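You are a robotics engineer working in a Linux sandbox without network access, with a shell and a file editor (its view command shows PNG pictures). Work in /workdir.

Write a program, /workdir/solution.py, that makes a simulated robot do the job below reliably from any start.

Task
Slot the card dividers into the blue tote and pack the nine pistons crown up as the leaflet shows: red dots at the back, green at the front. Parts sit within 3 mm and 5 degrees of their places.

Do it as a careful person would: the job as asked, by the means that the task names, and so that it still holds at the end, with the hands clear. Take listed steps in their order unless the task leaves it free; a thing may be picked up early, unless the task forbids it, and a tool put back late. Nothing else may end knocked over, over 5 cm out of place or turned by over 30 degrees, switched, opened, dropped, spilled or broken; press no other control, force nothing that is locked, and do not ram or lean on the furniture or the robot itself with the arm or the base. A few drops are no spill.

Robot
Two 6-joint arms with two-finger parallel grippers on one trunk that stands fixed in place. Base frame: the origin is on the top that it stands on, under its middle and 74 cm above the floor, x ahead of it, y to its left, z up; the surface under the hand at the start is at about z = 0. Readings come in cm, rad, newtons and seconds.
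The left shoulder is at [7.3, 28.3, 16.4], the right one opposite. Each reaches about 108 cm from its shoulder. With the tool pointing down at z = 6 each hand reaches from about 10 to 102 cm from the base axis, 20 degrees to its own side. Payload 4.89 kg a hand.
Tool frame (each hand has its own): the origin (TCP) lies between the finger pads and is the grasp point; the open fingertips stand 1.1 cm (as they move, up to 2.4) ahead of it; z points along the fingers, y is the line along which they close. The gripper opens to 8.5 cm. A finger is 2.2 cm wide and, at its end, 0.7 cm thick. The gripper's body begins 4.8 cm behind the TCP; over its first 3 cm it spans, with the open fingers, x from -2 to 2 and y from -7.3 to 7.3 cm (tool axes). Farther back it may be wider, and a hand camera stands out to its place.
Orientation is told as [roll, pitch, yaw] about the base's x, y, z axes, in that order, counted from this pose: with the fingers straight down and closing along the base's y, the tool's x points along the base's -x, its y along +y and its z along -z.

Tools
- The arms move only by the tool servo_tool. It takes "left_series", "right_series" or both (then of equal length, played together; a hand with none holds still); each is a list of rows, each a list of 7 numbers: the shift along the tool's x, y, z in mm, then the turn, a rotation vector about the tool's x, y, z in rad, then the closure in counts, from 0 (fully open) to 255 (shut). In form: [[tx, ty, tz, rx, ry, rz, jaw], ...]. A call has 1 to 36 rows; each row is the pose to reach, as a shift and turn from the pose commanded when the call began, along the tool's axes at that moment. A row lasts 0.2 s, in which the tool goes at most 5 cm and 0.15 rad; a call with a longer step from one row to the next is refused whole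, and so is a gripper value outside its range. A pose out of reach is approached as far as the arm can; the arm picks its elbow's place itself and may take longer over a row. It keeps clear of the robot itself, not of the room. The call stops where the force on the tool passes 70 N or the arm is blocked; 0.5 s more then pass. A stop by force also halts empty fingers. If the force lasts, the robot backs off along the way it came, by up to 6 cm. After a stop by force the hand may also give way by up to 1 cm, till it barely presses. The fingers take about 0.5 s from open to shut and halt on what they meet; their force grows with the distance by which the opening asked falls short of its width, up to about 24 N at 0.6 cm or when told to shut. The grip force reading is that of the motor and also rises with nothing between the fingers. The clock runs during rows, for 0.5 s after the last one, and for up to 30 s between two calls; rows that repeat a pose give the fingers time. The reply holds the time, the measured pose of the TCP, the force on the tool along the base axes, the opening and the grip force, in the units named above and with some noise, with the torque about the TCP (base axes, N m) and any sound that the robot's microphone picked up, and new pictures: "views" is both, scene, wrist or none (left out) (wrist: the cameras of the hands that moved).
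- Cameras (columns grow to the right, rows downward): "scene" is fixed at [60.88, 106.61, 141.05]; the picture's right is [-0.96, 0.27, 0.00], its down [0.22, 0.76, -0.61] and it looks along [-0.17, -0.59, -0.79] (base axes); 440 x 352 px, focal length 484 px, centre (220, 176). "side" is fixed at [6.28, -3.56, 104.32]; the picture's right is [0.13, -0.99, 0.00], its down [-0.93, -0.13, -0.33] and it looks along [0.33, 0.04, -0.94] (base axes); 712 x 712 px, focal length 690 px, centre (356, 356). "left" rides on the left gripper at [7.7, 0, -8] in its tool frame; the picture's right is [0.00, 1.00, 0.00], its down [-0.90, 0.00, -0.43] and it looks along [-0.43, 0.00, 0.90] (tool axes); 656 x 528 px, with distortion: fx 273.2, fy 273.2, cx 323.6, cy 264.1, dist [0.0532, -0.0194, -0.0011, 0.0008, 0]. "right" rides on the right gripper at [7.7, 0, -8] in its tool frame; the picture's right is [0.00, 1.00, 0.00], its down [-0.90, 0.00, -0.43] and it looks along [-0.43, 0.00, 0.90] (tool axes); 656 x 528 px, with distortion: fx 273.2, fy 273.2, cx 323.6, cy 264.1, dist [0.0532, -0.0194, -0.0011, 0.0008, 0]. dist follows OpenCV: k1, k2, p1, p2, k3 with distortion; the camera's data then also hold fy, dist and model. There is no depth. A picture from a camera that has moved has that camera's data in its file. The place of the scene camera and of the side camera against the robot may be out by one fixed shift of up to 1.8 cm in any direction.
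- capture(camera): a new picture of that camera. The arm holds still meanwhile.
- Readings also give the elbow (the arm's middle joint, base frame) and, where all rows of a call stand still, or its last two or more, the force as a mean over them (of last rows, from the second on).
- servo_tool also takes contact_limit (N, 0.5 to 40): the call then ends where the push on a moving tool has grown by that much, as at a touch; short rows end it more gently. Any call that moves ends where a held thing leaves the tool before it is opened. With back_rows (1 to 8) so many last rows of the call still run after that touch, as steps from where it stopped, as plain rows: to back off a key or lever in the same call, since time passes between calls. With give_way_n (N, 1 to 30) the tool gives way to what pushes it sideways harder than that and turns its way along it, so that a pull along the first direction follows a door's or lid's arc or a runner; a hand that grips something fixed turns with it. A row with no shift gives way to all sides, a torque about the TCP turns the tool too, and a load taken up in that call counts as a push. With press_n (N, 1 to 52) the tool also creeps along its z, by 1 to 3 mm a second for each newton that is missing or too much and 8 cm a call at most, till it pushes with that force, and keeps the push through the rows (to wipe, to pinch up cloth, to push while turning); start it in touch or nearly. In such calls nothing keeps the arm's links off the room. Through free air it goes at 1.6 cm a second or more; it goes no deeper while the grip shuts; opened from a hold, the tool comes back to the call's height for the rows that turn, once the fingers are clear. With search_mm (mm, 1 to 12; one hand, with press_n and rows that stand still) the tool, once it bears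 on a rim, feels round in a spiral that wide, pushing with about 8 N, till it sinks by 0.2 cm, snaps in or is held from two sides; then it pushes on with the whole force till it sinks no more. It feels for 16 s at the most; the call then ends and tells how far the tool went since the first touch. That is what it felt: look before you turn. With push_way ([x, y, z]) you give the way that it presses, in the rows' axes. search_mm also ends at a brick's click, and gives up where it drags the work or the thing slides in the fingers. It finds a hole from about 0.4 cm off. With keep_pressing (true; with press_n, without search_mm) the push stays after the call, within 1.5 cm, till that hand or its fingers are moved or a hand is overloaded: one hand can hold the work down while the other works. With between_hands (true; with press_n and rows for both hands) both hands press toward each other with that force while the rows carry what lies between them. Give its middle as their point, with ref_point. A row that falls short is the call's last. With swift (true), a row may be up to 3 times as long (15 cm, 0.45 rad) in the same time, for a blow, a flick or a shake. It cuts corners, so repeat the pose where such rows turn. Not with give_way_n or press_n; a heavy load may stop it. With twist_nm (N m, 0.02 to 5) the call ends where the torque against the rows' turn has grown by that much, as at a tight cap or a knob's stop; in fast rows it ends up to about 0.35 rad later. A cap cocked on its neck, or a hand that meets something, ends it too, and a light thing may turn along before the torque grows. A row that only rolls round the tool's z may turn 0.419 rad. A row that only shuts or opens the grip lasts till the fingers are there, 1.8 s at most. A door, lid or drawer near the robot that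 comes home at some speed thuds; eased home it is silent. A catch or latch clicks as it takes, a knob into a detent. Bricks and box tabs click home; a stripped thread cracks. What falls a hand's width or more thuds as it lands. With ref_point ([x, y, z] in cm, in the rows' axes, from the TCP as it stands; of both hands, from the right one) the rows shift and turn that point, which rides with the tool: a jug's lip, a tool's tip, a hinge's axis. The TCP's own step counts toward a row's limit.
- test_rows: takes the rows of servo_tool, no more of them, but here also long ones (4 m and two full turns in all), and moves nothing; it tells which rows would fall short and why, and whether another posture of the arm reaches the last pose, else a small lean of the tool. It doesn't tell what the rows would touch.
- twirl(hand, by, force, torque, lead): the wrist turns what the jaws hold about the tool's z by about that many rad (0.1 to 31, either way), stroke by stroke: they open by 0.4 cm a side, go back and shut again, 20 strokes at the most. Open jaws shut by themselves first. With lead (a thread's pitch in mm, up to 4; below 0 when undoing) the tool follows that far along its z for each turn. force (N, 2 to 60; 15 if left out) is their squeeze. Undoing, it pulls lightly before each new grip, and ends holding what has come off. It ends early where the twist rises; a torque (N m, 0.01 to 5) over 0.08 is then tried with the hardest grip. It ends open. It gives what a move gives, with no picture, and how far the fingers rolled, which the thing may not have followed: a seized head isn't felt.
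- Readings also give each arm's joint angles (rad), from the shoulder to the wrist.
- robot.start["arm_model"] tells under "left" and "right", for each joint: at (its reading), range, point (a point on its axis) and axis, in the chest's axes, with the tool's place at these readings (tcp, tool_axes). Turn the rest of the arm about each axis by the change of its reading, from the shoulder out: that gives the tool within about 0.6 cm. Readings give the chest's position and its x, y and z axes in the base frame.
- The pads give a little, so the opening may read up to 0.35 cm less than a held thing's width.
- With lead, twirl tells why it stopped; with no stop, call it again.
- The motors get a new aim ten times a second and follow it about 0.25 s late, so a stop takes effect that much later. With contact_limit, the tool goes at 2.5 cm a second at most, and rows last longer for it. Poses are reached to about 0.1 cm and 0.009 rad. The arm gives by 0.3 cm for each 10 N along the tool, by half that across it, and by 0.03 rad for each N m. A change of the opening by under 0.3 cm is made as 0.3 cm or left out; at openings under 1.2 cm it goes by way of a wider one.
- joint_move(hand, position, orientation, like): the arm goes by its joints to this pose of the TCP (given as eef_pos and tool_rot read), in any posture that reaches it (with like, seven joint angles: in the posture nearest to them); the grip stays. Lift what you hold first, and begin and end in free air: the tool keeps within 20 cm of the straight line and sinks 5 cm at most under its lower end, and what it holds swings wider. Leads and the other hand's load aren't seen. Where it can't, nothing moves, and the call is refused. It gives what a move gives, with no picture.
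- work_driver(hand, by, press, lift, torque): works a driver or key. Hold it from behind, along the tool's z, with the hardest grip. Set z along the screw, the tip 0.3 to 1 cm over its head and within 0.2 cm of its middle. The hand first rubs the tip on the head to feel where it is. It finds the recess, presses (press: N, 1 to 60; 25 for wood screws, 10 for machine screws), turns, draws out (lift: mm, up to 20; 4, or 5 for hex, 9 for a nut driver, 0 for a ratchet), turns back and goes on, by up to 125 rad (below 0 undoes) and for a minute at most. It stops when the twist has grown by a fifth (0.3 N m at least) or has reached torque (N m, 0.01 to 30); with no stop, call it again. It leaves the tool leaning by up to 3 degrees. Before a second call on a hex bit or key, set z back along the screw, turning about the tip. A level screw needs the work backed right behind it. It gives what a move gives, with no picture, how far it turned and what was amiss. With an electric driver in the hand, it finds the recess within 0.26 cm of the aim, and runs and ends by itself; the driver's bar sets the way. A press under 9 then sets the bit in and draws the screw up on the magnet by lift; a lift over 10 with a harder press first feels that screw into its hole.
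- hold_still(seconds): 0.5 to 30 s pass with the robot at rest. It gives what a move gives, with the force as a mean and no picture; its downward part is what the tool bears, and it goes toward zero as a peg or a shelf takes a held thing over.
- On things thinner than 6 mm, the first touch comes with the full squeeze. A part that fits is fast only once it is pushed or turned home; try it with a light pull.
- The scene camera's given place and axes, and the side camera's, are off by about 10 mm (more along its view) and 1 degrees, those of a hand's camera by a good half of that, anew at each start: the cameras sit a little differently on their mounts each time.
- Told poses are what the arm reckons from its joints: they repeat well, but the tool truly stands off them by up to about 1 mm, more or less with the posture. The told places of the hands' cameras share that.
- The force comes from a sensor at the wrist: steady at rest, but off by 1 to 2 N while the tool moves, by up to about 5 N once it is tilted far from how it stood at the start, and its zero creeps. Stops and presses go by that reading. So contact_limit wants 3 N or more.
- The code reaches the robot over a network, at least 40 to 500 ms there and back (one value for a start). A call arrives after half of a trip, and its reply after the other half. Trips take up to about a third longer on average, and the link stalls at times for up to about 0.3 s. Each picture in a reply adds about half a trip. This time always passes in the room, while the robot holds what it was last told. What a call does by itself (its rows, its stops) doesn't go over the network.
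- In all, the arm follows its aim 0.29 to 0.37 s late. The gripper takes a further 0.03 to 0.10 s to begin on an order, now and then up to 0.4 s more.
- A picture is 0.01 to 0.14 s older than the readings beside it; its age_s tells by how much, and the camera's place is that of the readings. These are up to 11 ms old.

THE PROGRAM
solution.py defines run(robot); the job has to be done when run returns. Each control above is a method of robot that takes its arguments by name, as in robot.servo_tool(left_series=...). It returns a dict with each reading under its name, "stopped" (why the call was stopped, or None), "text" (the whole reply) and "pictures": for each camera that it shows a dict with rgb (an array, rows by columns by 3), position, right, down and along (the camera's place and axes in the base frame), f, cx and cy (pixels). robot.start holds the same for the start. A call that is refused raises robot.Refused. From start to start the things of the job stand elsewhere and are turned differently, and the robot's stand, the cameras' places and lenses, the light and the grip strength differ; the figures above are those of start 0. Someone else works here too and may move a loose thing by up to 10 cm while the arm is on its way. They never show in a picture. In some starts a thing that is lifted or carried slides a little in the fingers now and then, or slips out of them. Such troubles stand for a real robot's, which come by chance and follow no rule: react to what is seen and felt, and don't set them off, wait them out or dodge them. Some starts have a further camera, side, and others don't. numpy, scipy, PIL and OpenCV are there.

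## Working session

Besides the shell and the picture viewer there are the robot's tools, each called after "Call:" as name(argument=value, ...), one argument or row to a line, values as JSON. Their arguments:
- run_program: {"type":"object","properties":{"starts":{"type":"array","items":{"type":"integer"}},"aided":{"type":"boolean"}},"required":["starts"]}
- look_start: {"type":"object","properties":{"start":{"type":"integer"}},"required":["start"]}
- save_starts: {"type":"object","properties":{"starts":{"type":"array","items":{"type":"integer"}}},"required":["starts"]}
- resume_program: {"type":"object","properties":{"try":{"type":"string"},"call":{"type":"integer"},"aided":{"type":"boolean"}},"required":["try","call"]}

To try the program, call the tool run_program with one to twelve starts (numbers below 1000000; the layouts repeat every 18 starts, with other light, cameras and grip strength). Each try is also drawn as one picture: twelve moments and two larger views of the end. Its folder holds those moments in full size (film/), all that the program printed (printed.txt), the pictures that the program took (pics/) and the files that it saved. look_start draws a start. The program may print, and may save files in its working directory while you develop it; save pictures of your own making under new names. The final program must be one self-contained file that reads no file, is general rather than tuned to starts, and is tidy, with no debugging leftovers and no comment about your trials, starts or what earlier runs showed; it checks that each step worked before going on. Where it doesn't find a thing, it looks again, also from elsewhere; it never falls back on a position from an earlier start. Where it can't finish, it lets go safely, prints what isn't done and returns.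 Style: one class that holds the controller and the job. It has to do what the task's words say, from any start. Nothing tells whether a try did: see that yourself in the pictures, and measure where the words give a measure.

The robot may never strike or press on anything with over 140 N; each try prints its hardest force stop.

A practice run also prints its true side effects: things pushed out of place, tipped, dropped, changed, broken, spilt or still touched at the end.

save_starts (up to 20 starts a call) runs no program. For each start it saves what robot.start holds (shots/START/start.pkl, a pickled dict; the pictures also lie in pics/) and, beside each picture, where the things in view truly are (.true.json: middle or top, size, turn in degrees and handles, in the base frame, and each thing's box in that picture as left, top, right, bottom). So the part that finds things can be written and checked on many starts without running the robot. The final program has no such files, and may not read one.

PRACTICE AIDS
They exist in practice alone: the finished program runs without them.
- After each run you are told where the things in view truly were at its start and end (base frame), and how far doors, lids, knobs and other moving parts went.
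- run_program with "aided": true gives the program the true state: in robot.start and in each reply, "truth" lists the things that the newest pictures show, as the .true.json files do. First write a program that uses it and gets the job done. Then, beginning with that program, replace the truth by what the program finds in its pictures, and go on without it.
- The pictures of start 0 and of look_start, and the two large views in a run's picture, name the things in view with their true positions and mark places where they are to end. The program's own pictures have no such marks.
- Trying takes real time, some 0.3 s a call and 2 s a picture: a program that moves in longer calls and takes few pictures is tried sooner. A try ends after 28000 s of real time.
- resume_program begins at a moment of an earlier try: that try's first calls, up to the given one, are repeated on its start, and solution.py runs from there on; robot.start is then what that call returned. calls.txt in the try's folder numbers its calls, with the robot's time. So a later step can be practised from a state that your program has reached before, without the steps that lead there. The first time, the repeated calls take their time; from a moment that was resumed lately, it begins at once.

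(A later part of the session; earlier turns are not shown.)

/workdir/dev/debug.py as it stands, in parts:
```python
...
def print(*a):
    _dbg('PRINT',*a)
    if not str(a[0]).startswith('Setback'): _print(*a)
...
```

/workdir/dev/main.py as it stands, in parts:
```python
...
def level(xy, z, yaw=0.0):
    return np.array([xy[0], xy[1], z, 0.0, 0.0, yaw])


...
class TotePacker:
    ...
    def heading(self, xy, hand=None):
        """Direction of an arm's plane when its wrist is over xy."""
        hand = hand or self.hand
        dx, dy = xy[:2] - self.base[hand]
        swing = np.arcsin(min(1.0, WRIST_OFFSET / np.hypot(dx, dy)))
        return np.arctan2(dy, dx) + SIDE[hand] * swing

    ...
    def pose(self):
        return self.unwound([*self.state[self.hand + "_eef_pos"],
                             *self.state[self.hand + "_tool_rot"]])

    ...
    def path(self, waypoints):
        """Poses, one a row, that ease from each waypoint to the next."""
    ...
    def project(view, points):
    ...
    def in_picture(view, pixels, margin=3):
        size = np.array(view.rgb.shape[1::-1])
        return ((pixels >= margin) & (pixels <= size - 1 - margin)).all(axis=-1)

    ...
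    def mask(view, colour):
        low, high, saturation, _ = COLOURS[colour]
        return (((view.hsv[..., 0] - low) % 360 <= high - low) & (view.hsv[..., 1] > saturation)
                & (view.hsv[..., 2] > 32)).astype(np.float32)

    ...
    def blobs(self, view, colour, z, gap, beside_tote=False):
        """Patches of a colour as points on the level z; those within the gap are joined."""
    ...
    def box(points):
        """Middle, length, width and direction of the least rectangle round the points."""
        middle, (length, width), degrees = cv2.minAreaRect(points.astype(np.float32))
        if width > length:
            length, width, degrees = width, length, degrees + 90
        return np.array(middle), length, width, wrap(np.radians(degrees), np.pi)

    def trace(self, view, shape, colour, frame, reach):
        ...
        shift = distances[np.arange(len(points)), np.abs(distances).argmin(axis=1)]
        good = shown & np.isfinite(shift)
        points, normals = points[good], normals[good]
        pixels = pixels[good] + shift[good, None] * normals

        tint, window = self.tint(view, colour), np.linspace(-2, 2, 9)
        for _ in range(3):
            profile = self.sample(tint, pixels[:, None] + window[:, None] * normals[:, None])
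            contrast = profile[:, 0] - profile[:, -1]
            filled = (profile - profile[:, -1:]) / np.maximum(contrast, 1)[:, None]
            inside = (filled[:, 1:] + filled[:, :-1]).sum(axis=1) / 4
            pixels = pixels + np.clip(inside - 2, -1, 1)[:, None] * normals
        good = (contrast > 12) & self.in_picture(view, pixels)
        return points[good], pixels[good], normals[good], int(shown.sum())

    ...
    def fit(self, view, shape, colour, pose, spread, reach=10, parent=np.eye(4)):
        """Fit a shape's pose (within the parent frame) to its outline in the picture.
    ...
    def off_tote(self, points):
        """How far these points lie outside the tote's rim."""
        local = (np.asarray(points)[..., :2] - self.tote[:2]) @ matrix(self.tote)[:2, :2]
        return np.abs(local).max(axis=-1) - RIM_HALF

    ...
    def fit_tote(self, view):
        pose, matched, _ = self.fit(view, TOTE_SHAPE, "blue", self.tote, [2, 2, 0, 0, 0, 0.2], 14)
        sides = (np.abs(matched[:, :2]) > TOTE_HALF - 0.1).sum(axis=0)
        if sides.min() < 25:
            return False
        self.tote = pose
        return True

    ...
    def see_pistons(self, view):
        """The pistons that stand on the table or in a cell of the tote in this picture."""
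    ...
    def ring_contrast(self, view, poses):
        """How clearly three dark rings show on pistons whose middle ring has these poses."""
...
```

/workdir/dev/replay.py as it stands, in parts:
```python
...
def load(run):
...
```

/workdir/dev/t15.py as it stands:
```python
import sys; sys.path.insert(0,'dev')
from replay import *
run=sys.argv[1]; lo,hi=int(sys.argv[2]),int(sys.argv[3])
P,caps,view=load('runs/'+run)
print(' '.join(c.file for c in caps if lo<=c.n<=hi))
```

```bash
cd /workdir; cat dev/mont.py; python dev/mont.py 2 1 $(python dev/t15.py 026_start25 239 244) $(python dev/t15.py 026_start27 421 424)
```

```text
import sys, cv2, numpy as np
# usage: mont.py cols scale files...
cols=int(sys.argv[1]); sc=float(sys.argv[2]); ims=[]
for f in sys.argv[3:]:
    im=cv2.imread(f); im=cv2.resize(im,None,fx=sc,fy=sc,interpolation=cv2.INTER_AREA if sc<1 else cv2.INTER_CUBIC)
    cv2.putText(im,f.split('/')[-1][:-4],(4,16),0,0.55,(0,255,255),2); ims.append(im)
H=max(i.shape[0] for i in ims); W=max(i.shape[1] for i in ims)
ims=[cv2.copyMakeBorder(i,0,H-i.shape[0],0,W-i.shape[1],cv2.BORDER_CONSTANT) for i in ims]
while len(ims)%cols: ims.append(np.zeros_like(ims[0]))
cv2.imwrite('/workdir/dev/a.png',np.vstack([np.hstack(ims[i:i+cols]) for i in range(0,len(ims),cols)]))
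```

View /workdir/dev/a.png

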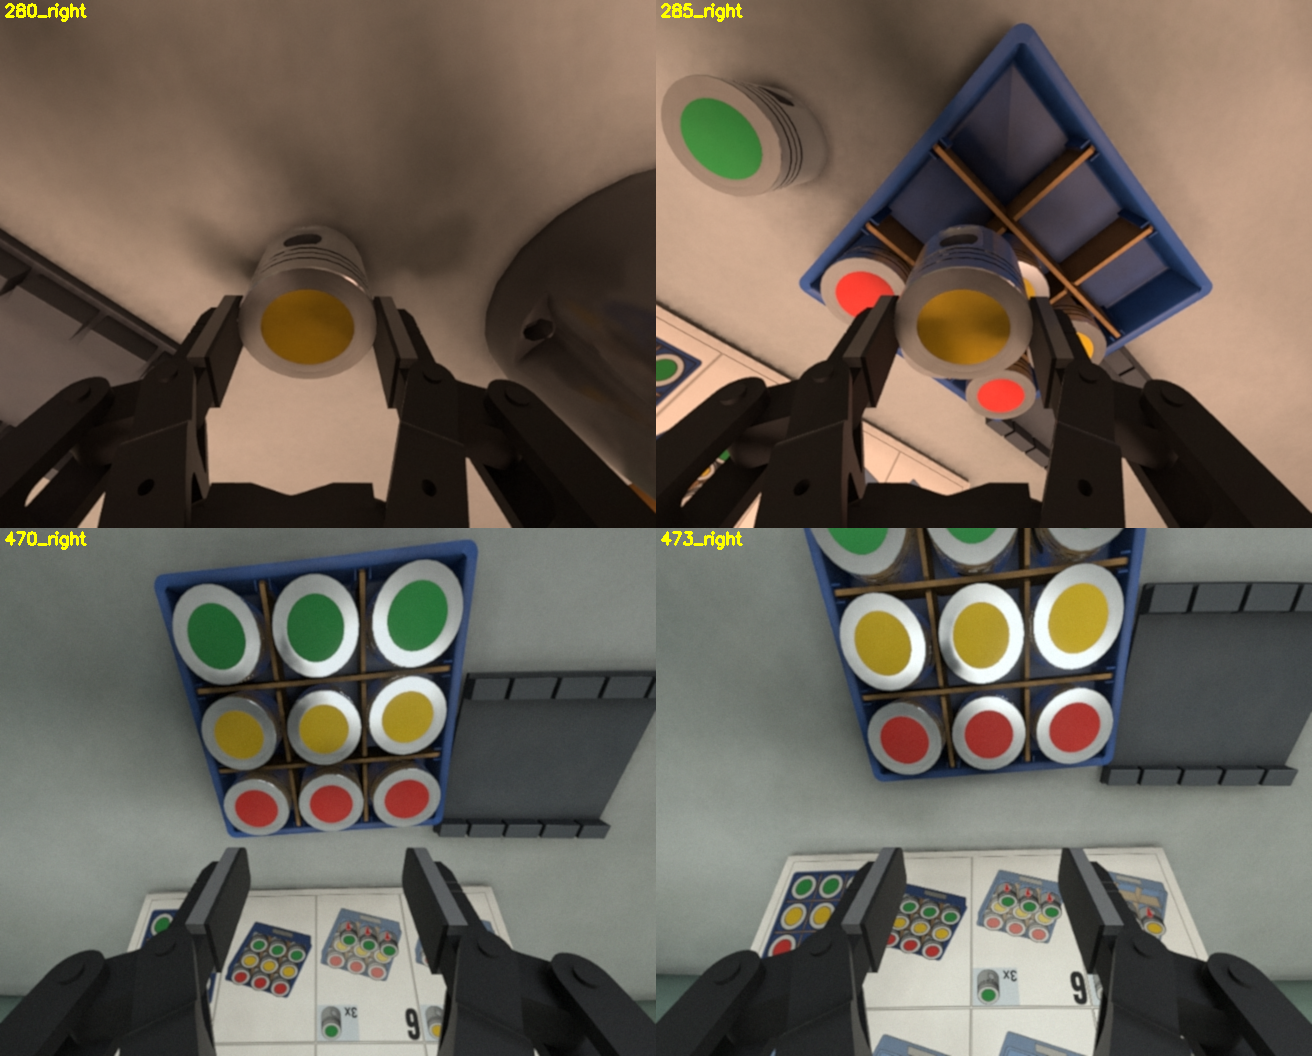

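```bash
cd /workdir; cat > dev/t20.py <<'E'
import sys; sys.path.insert(0,'dev')
from replay import *
run,lo,hi=sys.argv[1],int(sys.argv[2]),int(sys.argv[3]); key=sys.argv[4].split(',')
log=pickle.load(open(f'runs/{run}/log.pkl','rb'))
for n,name,kw,r in log:
    if lo<=n<=hi:
        if name=='servo_tool':
            h='left' if 'left_series' in kw else 'right'
            print(n,h,r[h+'_eef_pos'],r[h+'_tool_rot'],r[h+'_opening'],r[h+'_force'],len(kw[h+'_series']),(r['stopped'] or '')[:60],r['clock'])
        if name=='capture': print(n,[(t['name'][:4],t['centre'],t['yaw'],t['tilt']) for t in r['truth'] if any(k in t['name'] for k in key)])
E
python dev/t20.py 026_start27 259 268 blue,yellow; python dev/t20.py 026_start21 252 261 blue,yellow;  python dev/mont.py 2 1 $(python dev/t15.py 026_start27 261 268) $(python dev/t15.py 026_start21 254 261)
```

```text
260 left [30.24, -0.05, 12.4] [0.0, 0.004, -0.707] 5.57 [0.8, 0.0, -1.4] 13  426.2
261 [('blue', [30.1, 0.1, 1.9], -85.0, 0), ('yell', [30.1, 0.0, 9.2], 61.0, 0), ('yell', [29.3, 6.1, 2.8], 103.0, 0), ('yell', [15.5, 25.8, 2.4], 167.0, 0)]
262 left [30.21, -0.05, 12.5] [0.0, 0.004, -0.707] 5.57 [0.7, -0.1, -1.4] 4  427.9
263 left [30.23, -0.0, 11.19] [0.0, 0.004, -0.707] 5.57 [0.7, 0.2, -1.0] 4  429.4
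264 left [30.27, -0.0, 6.02] [0.0, 0.004, -0.707] 5.57 [1.0, -0.3, 0.1] 36 stopped in row 34 (left hand): the force on the tool changed 436.9
265 left [30.27, -0.01, 6.01] [0.0, 0.004, -0.707] 6.48 [0.3, 0.0, 0.3] 3  438.4
266 left [30.2, 0.01, 12.46] [0.0, 0.004, -0.707] 6.48 [0.8, 0.2, 0.0] 6  440.2
267 [('blue', [30.1, 0.1, 1.9], -85.0, 0), ('yell', [30.2, 0.1, 2.8], 61.0, 0), ('yell', [29.3, 6.1, 2.8], 103.0, 0), ('yell', [15.5, 25.8, 2.4], 167.0, 0)]
253 right [29.01, -4.26, 12.47] [0.003, 0.002, 0.881] 5.6 [0.4, 0.7, -3.0] 18  433.2
254 [('blue', [28.6, -0.8, 1.9], -85.0, 0), ('yell', [28.7, -0.9, 2.8], 56.0, 0), ('yell', [28.1, 5.5, 2.8], 83.0, 0), ('yell', [29.0, -4.3, 9.2], 125.0, 0)]
255 right [29.21, -7.17, 12.48] [-0.005, 0.005, 0.873] 5.6 [0.8, 1.5, -2.2] 4  434.8
256 right [29.29, -7.27, 11.34] [0.003, 0.002, 0.881] 5.6 [0.1, 0.8, -2.1] 4  436.3
257 right [29.18, -7.15, 6.12] [-0.004, 0.005, 0.873] 5.6 [-0.1, -1.0, -0.4] 36 stopped in row 35 (right hand): the force on the tool change 443.8
258 right [29.18, -7.15, 6.12] [-0.004, 0.005, 0.873] 6.47 [0.5, -0.7, -0.8] 3  445.2
259 right [29.25, -7.13, 12.51] [0.0, 0.008, 0.873] 6.47 [0.2, 0.6, -1.1] 6  447.1
260 [('blue', [28.6, -0.8, 1.9], -85.0, 0), ('yell', [28.7, -0.8, 2.8], 56.0, 0), ('yell', [28.1, 5.6, 2.8], 82.0, 0), ('yell', [28.9, -6.9, 2.8], 125.0, 0)]
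```

View /workdir/dev/a.png

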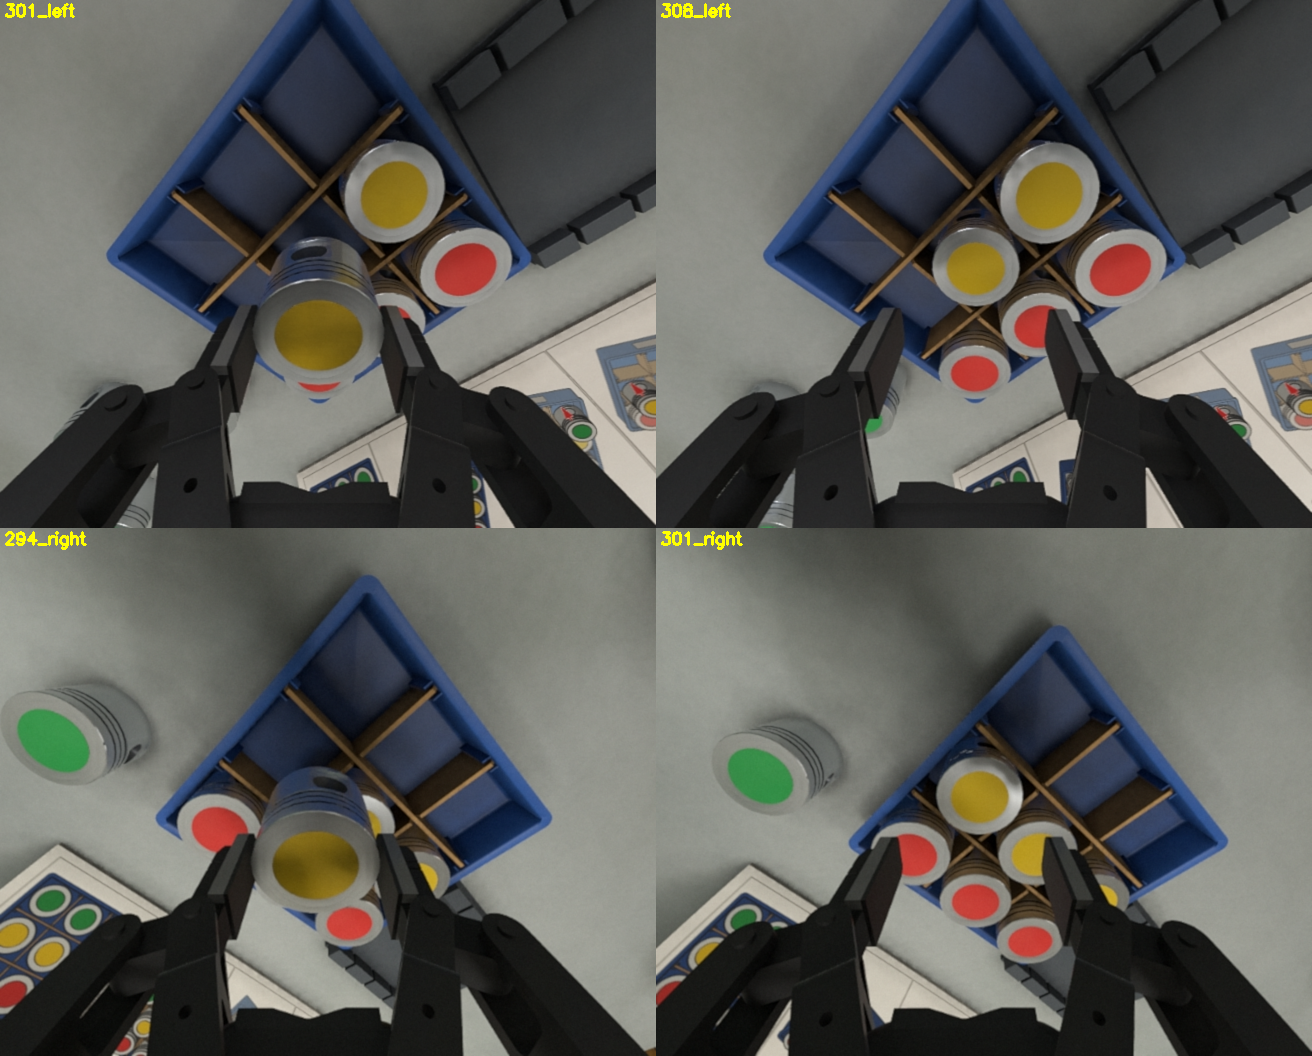

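```bash
cd /workdir; python dev/t20.py 026_start27 243 252 blue,yellow; python - <<'E'
# residual of every packed piston in all aided runs
import pickle,glob,numpy as np
for d in sorted(glob.glob('/workdir/runs/0[12]*_start*')):
    try: log=pickle.load(open(d+'/log.pkl','rb'))
    except: continue
    T=[r['truth'] for n,name,kw,r in log if name=='capture' and r.get('truth')]
    if not T or len(log)<200: continue
    T=T[-1]; t=[t for t in T if 'blue' in t['name']]
    if not t: continue
    t=t[0]; c=np.array(t['centre'][:2]); a=np.radians(t['yaw']+90); R=np.array([[np.cos(a),-np.sin(a)],[np.sin(a),np.cos(a)]])
    o=[]
    for p in T:
        if 'dot' in p['name'] and abs(p['centre'][2]-2.8)<.1:
            l=(np.array(p['centre'][:2])-c)@R; o.append(np.linalg.norm(l-6.4*np.round(l/6.4)))
    print(d[14:],np.round(o,2))
E
```

```text
244 left [30.08, 3.68, 12.43] [-0.007, 0.005, -0.712] 5.59 [0.8, -0.2, -1.4] 12  395.7
245 [('blue', [30.1, 0.1, 1.9], -85.0, 0), ('yell', [40.8, -26.4, 2.4], 57.0, 0), ('yell', [30.0, 3.7, 9.2], 102.0, 0), ('yell', [15.5, 25.8, 2.4], 167.0, 0)]
246 left [29.74, 6.42, 12.51] [0.0, 0.0, -0.705] 5.59 [0.6, -0.1, -1.4] 4  397.4
247 left [29.71, 6.44, 11.31] [-0.007, 0.005, -0.696] 5.59 [0.6, 0.4, -1.3] 4  398.9
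248 left [29.73, 6.42, 6.04] [-0.009, 0.005, -0.705] 5.59 [0.4, 0.0, 0.6] 36 stopped in row 35 (left hand): the force on the tool changed 406.6
249 left [29.73, 6.42, 6.04] [-0.009, 0.005, -0.705] 6.48 [0.6, 0.0, 0.0] 3  408.1
250 left [29.68, 6.39, 12.49] [-0.009, 0.005, -0.705] 6.48 [0.4, 0.2, -0.5] 6  410.0
251 [('blue', [30.1, 0.1, 1.9], -85.0, 0), ('yell', [40.8, -26.4, 2.4], 57.0, 0), ('yell', [29.3, 6.1, 2.8], 103.0, 0), ('yell', [15.5, 25.8, 2.4], 167.0, 0)]
011_start5 [0.05 0.14 0.16 0.14 0.17 0.11 0.05 0.07 0.09]
011_start8 [0.22 0.07 0.06 0.1  0.05]
012_start10 [0.14 0.1  2.32]
012_start11 [0.14 0.07 0.17 0.1  0.1  0.06 0.08 0.05 0.08]
012_start12 [0.09 0.02 0.01 0.1  0.19 0.01 0.12 0.13 0.14]
012_start13 [0.08 0.09 0.1  0.1  0.06 0.06 0.08 0.07 0.1 ]
012_start14 [0.   0.   0.1  0.   0.14 0.1  0.   0.14 0.1 ]
012_start15 [0.09 0.09 0.06 0.   0.1  0.15 0.05 0.06 0.08]
012_start16 [0.03 0.09 0.02 0.   0.02 0.02 0.15 0.09 0.02]
012_start17 []
012_start9 [0.04 0.04 0.06 0.1  0.1  0.14 0.19 1.4  0.06]
020_start10 [0.1  0.1  0.14 0.1  0.1 ]
020_start17 [0.1  0.   0.1  0.1  0.1  0.14 0.   0.1  0.14]
020_start8 [0.07 0.05 0.05 0.1  0.05]
020_start9 [0.04 0.13 0.1  0.1  0.06 0.16 0.07 0.11 0.37]
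026_start18 [0.05 0.07 0.1  0.1  0.1  0.1  0.15 0.06 0.08]
026_start19 [0.15 0.03]
026_start21 [0.04 0.07 0.05 0.1  0.06 0.38 0.04 0.04 0.05]
026_start25 [0.08 0.03 0.1  0.1  0.12]
026_start26 [0.07 0.05 0.05 0.1  0.17 0.15 0.07 0.06 0.07]
026_start27 [0.19 0.09 0.06 0.1  0.45 0.14 0.04 0.04 0.09]
026_start28 [0.1  0.14 0.1  0.   0.28 0.14 0.14 0.1  0.14]
026_start29 [0.08 0.14 0.1  0.   0.05 0.05 0.07 0.05 0.05]
```

```bash
cd /workdir; cat > dev/t21.py <<'E'
import sys; sys.path.insert(0,'dev')
from replay import *
for run in sys.argv[1:]:
    P,caps,view=load(run)
    for c in caps[-2:]:
        v=view(c); P.fit_tote(v); T=c.r['truth']; t=[t for t in T if 'blue' in t['name']][0]
        a=P.tote[5]; R=np.array([[np.cos(a),-np.sin(a)],[np.sin(a),np.cos(a)]])
        S=P.see_pistons(v); o=[]
        for p in S:
            if p.cell is None: continue
            tp=min(T,key=lambda q:np.linalg.norm(np.array(q['centre'][:2])-p.pose[:2])+('dot' not in q['name'])*9)
            o.append((np.array(tp['centre'][:2])-t['centre'][:2])-(p.pose[:2]-P.tote[:2]))
        o=np.array(o); print(run,c.n,len(o),'missed',[c for c in M.CELLS if c not in [p.cell for p in S]],'mean',o.mean(0),'max',np.abs(o).max().round(2))
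        if len(o)<9 and c is caps[-2]:
            for col in M.ROWS:
                for pts in P.blobs(v,col,5.2,0.3):
                    m,l,w,_=P.box(pts)
                    if P.off_tote(m)<0: print('    ',col,m,round(l,2),round(w,2),round(P.fit(v,M.DOT_SHAPE,col,M.level(m,5.2),[1,1,0,0,0,0],6)[2],2))
E
python dev/t21.py 026_start{18,21,26,27,28,29} 020_start{9,17}
```

```text
026_start18 501 9 missed [] mean [-0.028 -0.028] max 0.07
026_start18 504 5 missed [(0.0, 0.0), (-6.4, -6.4), (-6.4, 0.0), (-6.4, 6.4)] mean [-0.053 -0.052] max 0.1
026_start21 315 9 missed [] mean [0.01  0.047] max 0.08
026_start21 318 6 missed [(-6.4, -6.4), (-6.4, 0.0), (-6.4, 6.4)] mean [0.015 0.054] max 0.08
026_start26 576 9 missed [] mean [-0.045  0.317] max 0.41
026_start26 579 9 missed [] mean [-0.164 -0.177] max 0.27
026_start27 523 9 missed [] mean [ 0.016 -0.028] max 0.08
026_start27 526 6 missed [(-6.4, -6.4), (-6.4, 0.0), (-6.4, 6.4)] mean [ 0.009 -0.035] max 0.07
026_start28 329 9 missed [] mean [-0.052 -0.017] max 0.13
026_start28 332 6 missed [(-6.4, -6.4), (-6.4, 0.0), (-6.4, 6.4)] mean [-0.058 -0.036] max 0.13
026_start29 379 9 missed [] mean [-0.028  0.001] max 0.06
026_start29 382 6 missed [(-6.4, -6.4), (-6.4, 0.0), (-6.4, 6.4)] mean [-0.027 -0.007] max 0.05
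020_start9 332 9 missed [] mean [-0.066 -0.   ] max 0.13
020_start9 335 6 missed [(-6.4, -6.4), (-6.4, 0.0), (-6.4, 6.4)] mean [-0.066  0.001] max 0.11
020_start17 325 9 missed [] mean [0.035 0.004] max 0.07
020_start17 328 6 missed [(-6.4, -6.4), (-6.4, 0.0), (-6.4, 6.4)] mean [0.015 0.014] max 0.05
```

```bash
cd /workdir; python - <<'E'
import sys; sys.path.insert(0,'dev')
from replay import *
for run,ns in (('026_start27',(421,424)),('026_start18',range(330,345)),('026_start26',range(380,400))):
    P,caps,view=load(run)
    for c in [c for c in caps if c.n in ns][:3]:
        v=view(c); ok=P.fit_tote(v); S=P.see_pistons(v); print(run,c.n,c.file,ok,P.tote[[0,1,5]],len(S),'missed',[c for c in M.CELLS if c not in [p.cell for p in S]])
        if len(S)<9:
            for col in M.ROWS:
                for pts in P.blobs(v,col,5.2,0.3):
                    m,l,w,_=P.box(pts)
                    if P.off_tote(m)<0 and col=='yellow': print('    ',col,m,round(l,2),round(w,2),round(P.fit(v,M.DOT_SHAPE,col,M.level(m,5.2),[1,1,0,0,0,0],6)[2],2))
E
grep -n "Setback" -B3 runs/026_start18/debug.txt | head -8 | cut -c1-200; grep -v "^   test" runs/026_start26/debug.txt | sed -n '/288 servo/,+30p' | cut -c1-170
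```

```text
026_start27 421 /workdir/runs/026_start27/pics/470_right.png True [30.092  0.117  0.079] 7 missed [(-6.4, 0.0), (-6.4, 6.4)]
     yellow [29.329  6.193] 3.64 3.56 0.96
     yellow [30.147  0.063] 3.75 3.58 1.0
     yellow [30.564 -6.332] 3.72 3.69 1.0
026_start27 424 /workdir/runs/026_start27/pics/473_right.png True [30.079  0.105  0.08 ] 6 missed [(-6.4, -6.4), (-6.4, 0.0), (-6.4, 6.4)]
     yellow [29.278  6.178] 3.64 3.59 0.94
     yellow [30.092  0.084] 3.58 3.57 0.65
     yellow [30.558 -6.346] 3.62 3.62 0.81
026_start18 330 /workdir/runs/026_start18/pics/376_left.png True [27.822  0.173  0.078] 7 missed [(6.4, -6.4), (6.4, 0.0)]
     yellow [27.299  6.415] 3.8 3.78 1.0
     yellow [27.805  0.036] 3.67 3.66 1.0
     yellow [28.332 -6.278] 3.54 3.48 0.69
026_start18 333 /workdir/runs/026_start18/pics/379_left.png True [27.852  0.314  0.075] 9 missed []
026_start18 336 /workdir/runs/026_start18/pics/383_left.png True [27.88  -0.442  0.077] 9 missed []
026_start26 384 /workdir/runs/026_start26/pics/429_left.png True [20.229  9.409  0.055] 6 missed [(-6.4, -6.4), (-6.4, 0.0), (-6.4, 6.4)]
     yellow [19.947 15.746] 3.73 3.7 1.0
     yellow [20.159  9.411] 3.68 3.6 1.0
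     yellow [20.546  2.951] 3.65 3.58 1.0
026_start26 387 /workdir/runs/026_start26/pics/432_left.png True [20.18   9.456  0.055] 6 missed [(-6.4, -6.4), (-6.4, 0.0), (-6.4, 6.4)]
     yellow [19.948 15.805] 3.65 3.57 0.85
     yellow [20.097  9.447] 3.59 3.58 0.81
     yellow [20.482  3.003] 3.62 3.59 0.98
026_start26 390 /workdir/runs/026_start26/pics/435_left.png True [20.296  9.42   0.056] 7 missed [(6.4, -6.4), (6.4, 0.0)]
     yellow [20.05  15.807] 3.77 3.67 1.0
     yellow [20.156  9.456] 3.59 3.51 1.0
     yellow [20.541  2.973] 3.49 3.49 1.0
107-   [301] view_tote: [27.856  0.029  0.078]
108-   [304] view_tote: [27.788 -0.009  0.078]
109-   [316] survey: [] [34.648 20.017  4.     0.     0.    -0.002] [ 51.93 -28.31] [ -4.5 -63. ]
110:PRINT Setback: no piston is in sight where a hand can take it.
111-   [321] view_tote: [27.846  0.025  0.077]
112-   [324] view_tote: [27.782  0.033  0.077]
113-   [336] survey: [] [34.648 20.017  4.     0.     0.    -0.002] [ 51.919 -27.336] [ -4.5 -63. ]
114:PRINT Setback: no piston is in sight where a hand can take it.
   !! 288 servo_tool stopped in row 9 (right hand): the held thing left the tool; the comma [0.9, 18.37, 72.1] [23.47, -1.7, 12.5]
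   [288] view_tote raised a move was cut short (stopped in row 9 (right hand): the held thing left the tool; the commanded pose is now the measured one)
PRINT Setback: a move was cut short (stopped in row 9 (right hand): the held thing left the tool; the commanded pose is now the measured one).
   [301] look_for_pistons: [23.48 -1.71] missing 0
   [305] feel: False short [ 0.022  0.009  0.019  0.    -0.004  0.002] [0.8, 0.2, -0.3]
   [307] fit_held: right green [-0.032  0.068 -0.82  -0.     0.004 -0.002] 5.59 err [-0.09  0.08 -0.  ] green- 0
   [307] fit_held: right green [ 0.038  0.068 -0.903  0.002 -0.003 -0.002] 5.59 err [-0.05  0.16 -0.08] green- 0
   [311] view_tote: [20.115  9.432  0.064]
   [311] fit_held: right green [ 0.039  0.034 -0.903  0.004 -0.001 -0.002] 5.59 err [-0.01  0.1  -0.06] green- 0
   [314] feel: True short [ 0.009 -0.068  0.42  -0.007  0.001  0.   ] [1.7, 0.4, 0.8]
   [320] park: right
   [326] feel: False short [ 0.076 -0.034 -0.065  0.007 -0.005 -0.002] [0.0, 1.2, -0.3]
   [328] fit_held: left green [ 0.299 -0.011 -1.049  0.002  0.257  0.001] 5.52 err [-0.01  0.    0.01] green- 0
   [328] fit_held: left green [ 0.422 -0.028 -1.2    0.001  0.258  0.001] 5.52 err [ 0.04  0.15 -0.1 ] green- 0
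   [332] view_tote: [20.28   9.423  0.057]
   [332] fit_held: left green [ 0.448  0.007 -1.215  0.006  0.253  0.001] 5.52 err [ 0.2  -0.14 -0.11] green- 0
   [335] feel: True short [ 0.011 -0.064  0.421  0.009 -0.001  0.004] [-0.2, 0.2, 1.5]
   [344] view_tote: [20.204  9.426  0.055]
   [347] view_tote: [20.192  9.445  0.056]
   [359] survey: [] [25.247 28.406  4.     0.     0.     0.003] [ 41.642 -29.105] [-14.5 -53.5]
PRINT Setback: no piston is in sight where a hand can take it.
   [364] view_tote: [20.225  9.383  0.055]
   [367] view_tote: [20.185  9.459  0.056]
   [379] survey: [] [25.247 28.406  4.     0.     0.     0.003] [ 41.425 -29.004] [-14.5 -53.5]
PRINT Setback: no piston is in sight where a hand can take it.
   [384] view_tote: [20.23   9.409  0.055]
   [387] view_tote: [20.181  9.454  0.056]
   [399] survey: [] [25.247 28.406  4.     0.     0.     0.003] [ 41.52  -29.243] [-14.5 -53.5]
PRINT Setback: no piston is in sight where a hand can take it.
   [404] view_tote: [20.231  9.402  0.055]
   [407] view_tote: [20.206  9.459  0.056]
```

```bash
cd /workdir; python - <<'E'
import sys; sys.path.insert(0,'dev')
from replay import *
for run,n,col in (('026_start27',421,'green'),('026_start18',301,'green'),('026_start18',304,'yellow')):
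    P,caps,view=load(run)
    c=[c for c in caps if c.n==n][0]; v=view(c); P.fit_tote(v); S=P.see_pistons(v); print(run,n,c.file,'missed',[c for c in M.CELLS if c not in [p.cell for p in S]])
    for pts in P.blobs(v,col,5.2,0.3):
        m,l,w,_=P.box(pts)
        if P.off_tote(m)<0:
            px=P.project(v,[[*m,5.2]])[0].astype(int); print('    ',col,m,round(l,2),round(w,2),round(P.fit(v,M.DOT_SHAPE,col,M.level(m,5.2),[1,1,0,0,0,0],6)[2],2),v.hsv[px[1],px[0]],v.rgb[px[1],px[0]])
    im=v.rgb.clip(0,255).astype(np.uint8)[:,:,::-1].copy(); im[P.mask(v,col)>0]=(255,0,255); cv2.imwrite(f'dev/m{n}.png',im)
E
python dev/mont.py 3 0.7 dev/m421.png dev/m301.png dev/m304.png
```

```text
026_start27 421 /workdir/runs/026_start27/pics/470_right.png missed [(-6.4, 0.0), (-6.4, 6.4)]
     green [23.186  5.921] 3.55 3.52 0.58 [134.541   0.583 111.264] [ 47.486 111.703  63.368]
     green [23.723 -0.415] 3.53 3.48 0.58 [132.646   0.57   97.686] [42.434 98.104 53.147]
     green [24.196 -6.78 ] 3.59 3.55 0.73 [133.991   0.63   84.938] [31.32  85.477 43.949]
026_start18 301 /workdir/runs/026_start18/pics/346_left.png missed [(-6.4, 0.0)]
     green [21.005  5.874] 3.63 3.57 0.79 [135.072   0.615  93.041] [37.177 93.851 51.233]
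     green [21.474 -0.48 ] 3.53 3.51 0.5 [135.384   0.598 102.871] [ 42.488 104.604  58.   ]
     green [21.932 -6.923] 3.59 3.53 0.65 [136.264   0.62  112.456] [ 43.55  113.403  62.833]
026_start18 304 /workdir/runs/026_start18/pics/349_left.png missed [(0.0, 0.0), (-6.4, -6.4), (-6.4, 0.0), (-6.4, 6.4)]
     yellow [27.297  6.374] 3.69 3.62 1.0 [ 46.163   0.793 148.482] [148.726 121.333  29.959]
     yellow [27.781 -0.078] 3.61 3.56 0.54 [ 46.346   0.754 152.804] [151.913 126.226  37.69 ]
     yellow [28.308 -6.327] 3.61 3.59 0.67 [ 45.953   0.768 166.394] [166.786 136.989  38.656]
```

View /workdir/dev/a.png

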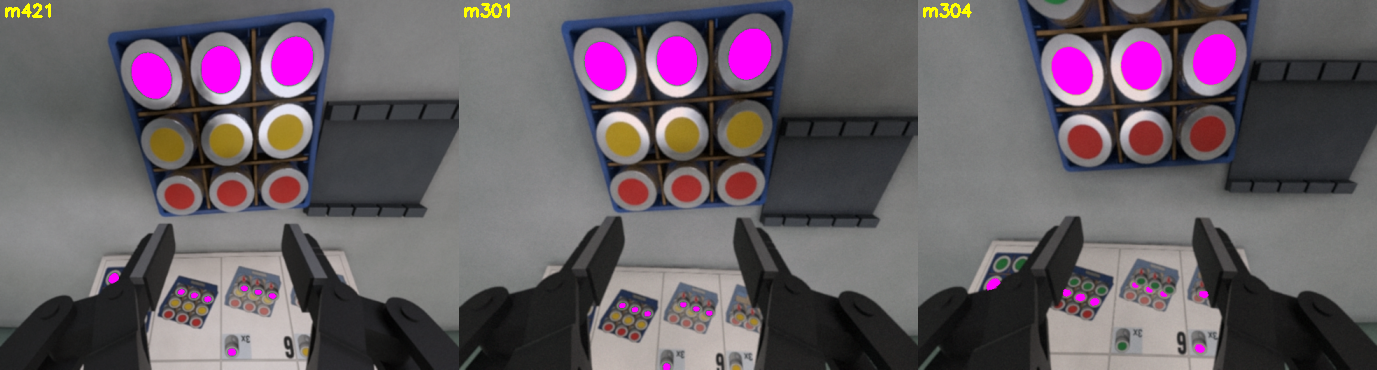

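```bash
cd /workdir; python - <<'E'
import sys; sys.path.insert(0,'dev')
from replay import *
P,caps,view=load('026_start24')
log=pickle.load(open('runs/026_start24/log.pkl','rb'))
for n,name,kw,r in log[28:42]:
    if name=='servo_tool':
        P.state=r; P.hand='left'; p=P.pose(); print(n,p,round(P.heading(p),2),r['left_joint angles'])
    if name=='test_rows': print(n,r['text'][:330])
E
python - <<'E'
import sys; sys.path.insert(0,'/workdir/dev')
import glob,cv2,numpy as np
np.set_printoptions(precision=2,suppress=True)
def wb(rgb,ths):
    px=rgb[::4,::4].reshape(-1,3).astype(np.float32); top=px.max(axis=1); px=px[(top>70)&(top<245)]; g=np.ones(3)
    for t in ths:
        q=px/g; grey=px[q.min(axis=1)>t*q.max(axis=1)]
        if len(grey)>100: g=np.median(grey/grey.mean(axis=1,keepdims=True),axis=0)
    return g
for d in sorted(glob.glob('/workdir/runs/026_start*'))+sorted(glob.glob('/workdir/runs/012_start*')):
    for h in ('left','right'):
        F=[f for f in sorted(glob.glob(d+f'/pics/*{h}.png'))][:60:2]
        if len(F)<3: continue
        I=[cv2.imread(f)[:,:,::-1] for f in F]
        A=np.array([wb(i,(0.72,)) for i in I]); B=np.array([wb(i,(0.5,0.75,0.8)) for i in I])
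        if np.abs(A-B).max()>0.03 or np.ptp(B,axis=0).max()>0.06: print(d[14:],h,'old',np.median(A,0),np.ptp(A,axis=0),'new',np.median(B,0),np.ptp(B,axis=0))
E
```

```text
30 every row is in reach
31 [41.98  28.02  38.17   0.004  0.302  0.005] -0.02 [0.016, -0.117, 0.0, 1.545, 1.126, 1.569, 0.019]
33 every row is in reach
34 [14.04  -5.    17.96  -0.002  0.003 -0.08 ] -1.12 [1.114, 0.007, 0.0, 2.005, 2.012, 1.566, 1.033]
36 every row is in reach
37 [31.85  -6.47  18.06   0.004  0.004 -2.822] -0.84 [0.834, 0.175, 0.0, 1.817, 1.995, 1.573, -1.986]
38 [34.36  -6.69  18.07  -0.009 -0.002 -3.215] -0.81 [0.806, 0.213, 0.0, 1.768, 1.972, 1.576, -2.41]
40 left hand would fall short: row 25, 26, 27, 28, 29, 30 (row 25: joint 6 at its end (1 is at the shoulder); short by 0.4 cm and 2.827 rad; another posture of the arm reaches the last pose)
41 left hand would fall short: row 22, 23, 24, 25, 26, 27, 28, 29, 30 (row 22: joint 6 at its end (1 is at the shoulder); short by 0.3 cm and 2.967 rad; another posture of the arm reaches the last pose)
42 left hand would fall short: row 25, 26, 27, 28, 29, 30 (row 25: joint 6 at its end (1 is at the shoulder); short by 0.3 cm and 2.862 rad; another posture of the arm reaches the last pose)
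026_start25 right old [1.13 0.97 0.88] [0.13 0.07 0.17] new [1.19 0.98 0.83] [0.01 0.   0.01]
026_start28 left old [0.98 1.02 1.  ] [0.02 0.02 0.02] new [0.98 1.02 1.  ] [0.05 0.05 0.02]
012_start13 left old [0.97 1.04 0.99] [0.06 0.03 0.01] new [0.97 1.04 0.99] [0.06 0.05 0.01]
012_start14 right old [1.01 1.03 0.96] [0.06 0.06 0.02] new [1.01 1.03 0.96] [0.06 0.06 0.02]
```

```bash
cd /workdir; python - <<'E'
import sys; sys.path.insert(0,'dev')
from replay import *
P,caps,view=load('026_start19')
C=[c for c in caps if 153<c.n<320 and any(t['tilt']==180 and 'dot' in t['name'] for t in c.r['truth'])]
ims=[]
for c in C:
    v=view(c); px=P.project(v,[[26.4,-19.3,2.4]])[0]; d=v.camera[:3,3]-[26.4,-19.3,1.2]
    if not P.in_picture(v,px,25): continue
    v.shade=np.log(v.rgb.mean(axis=2)+10)
    g=np.array([[26.4+a,-19.3+b,1.2+z,0,0,0] for a in np.arange(-.4,.41,.1) for b in np.arange(-.4,.41,.1) for z in np.arange(-.2,.21,.05)])
    print(c.n,'dist',round(np.linalg.norm(d),1),'elev',round(np.degrees(np.arcsin(d[2]/np.linalg.norm(d)))),'contrast',P.ring_contrast(v,g).max().round(2))
    im=cv2.getRectSubPix(cv2.imread(c.file),(110,110),tuple(px)); im=cv2.resize(im,None,fx=2,fy=2,interpolation=cv2.INTER_CUBIC); cv2.putText(im,str(c.n),(3,14),0,.5,(0,255,255),1); ims.append(im)
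ims=ims[:12]
while len(ims)%6: ims.append(ims[0]*0)
cv2.imwrite('dev/a.png',np.vstack([np.hstack(ims[i:i+6]) for i in range(0,len(ims),6)]))
E
python dev/t20.py 026_start19 150 157 red
```

```text
184 dist 25.6 elev 51 contrast 0.05
200 dist 51.6 elev 67 contrast 0.0
203 dist 49.5 elev 78 contrast 0.0
206 dist 47.2 elev 83 contrast 0.0
230 dist 51.0 elev 66 contrast 0.0
233 dist 47.6 elev 59 contrast 0.0
242 dist 41.2 elev 39 contrast 0.47
261 dist 61.5 elev 21 contrast 0.13
264 dist 50.9 elev 66 contrast 0.0
267 dist 50.2 elev 72 contrast 0.0
270 dist 47.4 elev 77 contrast 0.0
273 dist 36.3 elev 37 contrast 0.41
279 dist 33.2 elev 41 contrast 0.87
306 dist 27.3 elev 53 contrast 0.0
310 dist 22.8 elev 72 contrast 0.0
315 dist 50.9 elev 66 contrast 0.0
318 dist 50.1 elev 72 contrast 0.0
150 left [19.8, -14.12, 12.5] [0.002, 0.0, -0.525] 5.59 [0.1, 0.3, -2.4] 6  254.9
152 left [32.66, 1.64, 12.47] [-0.002, 0.0, -0.587] 4.44 [0.2, 0.1, -0.2] 14 stopped in row 8 (left hand): the held thing left the tool;  257.4
154 left [32.66, 1.63, 12.46] [-0.002, 0.0, -0.587] 6.83 [0.1, -0.1, -0.4] 3  260.2
155 left [32.65, 1.63, 12.46] [-0.002, 0.0, -0.587] 6.83 [0.0, 0.0, -0.4] 4  261.8
156 left [32.64, 1.62, 12.53] [-0.002, 0.0, -0.587] 6.83 [-0.7, -0.1, -0.3] 4  263.5
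```

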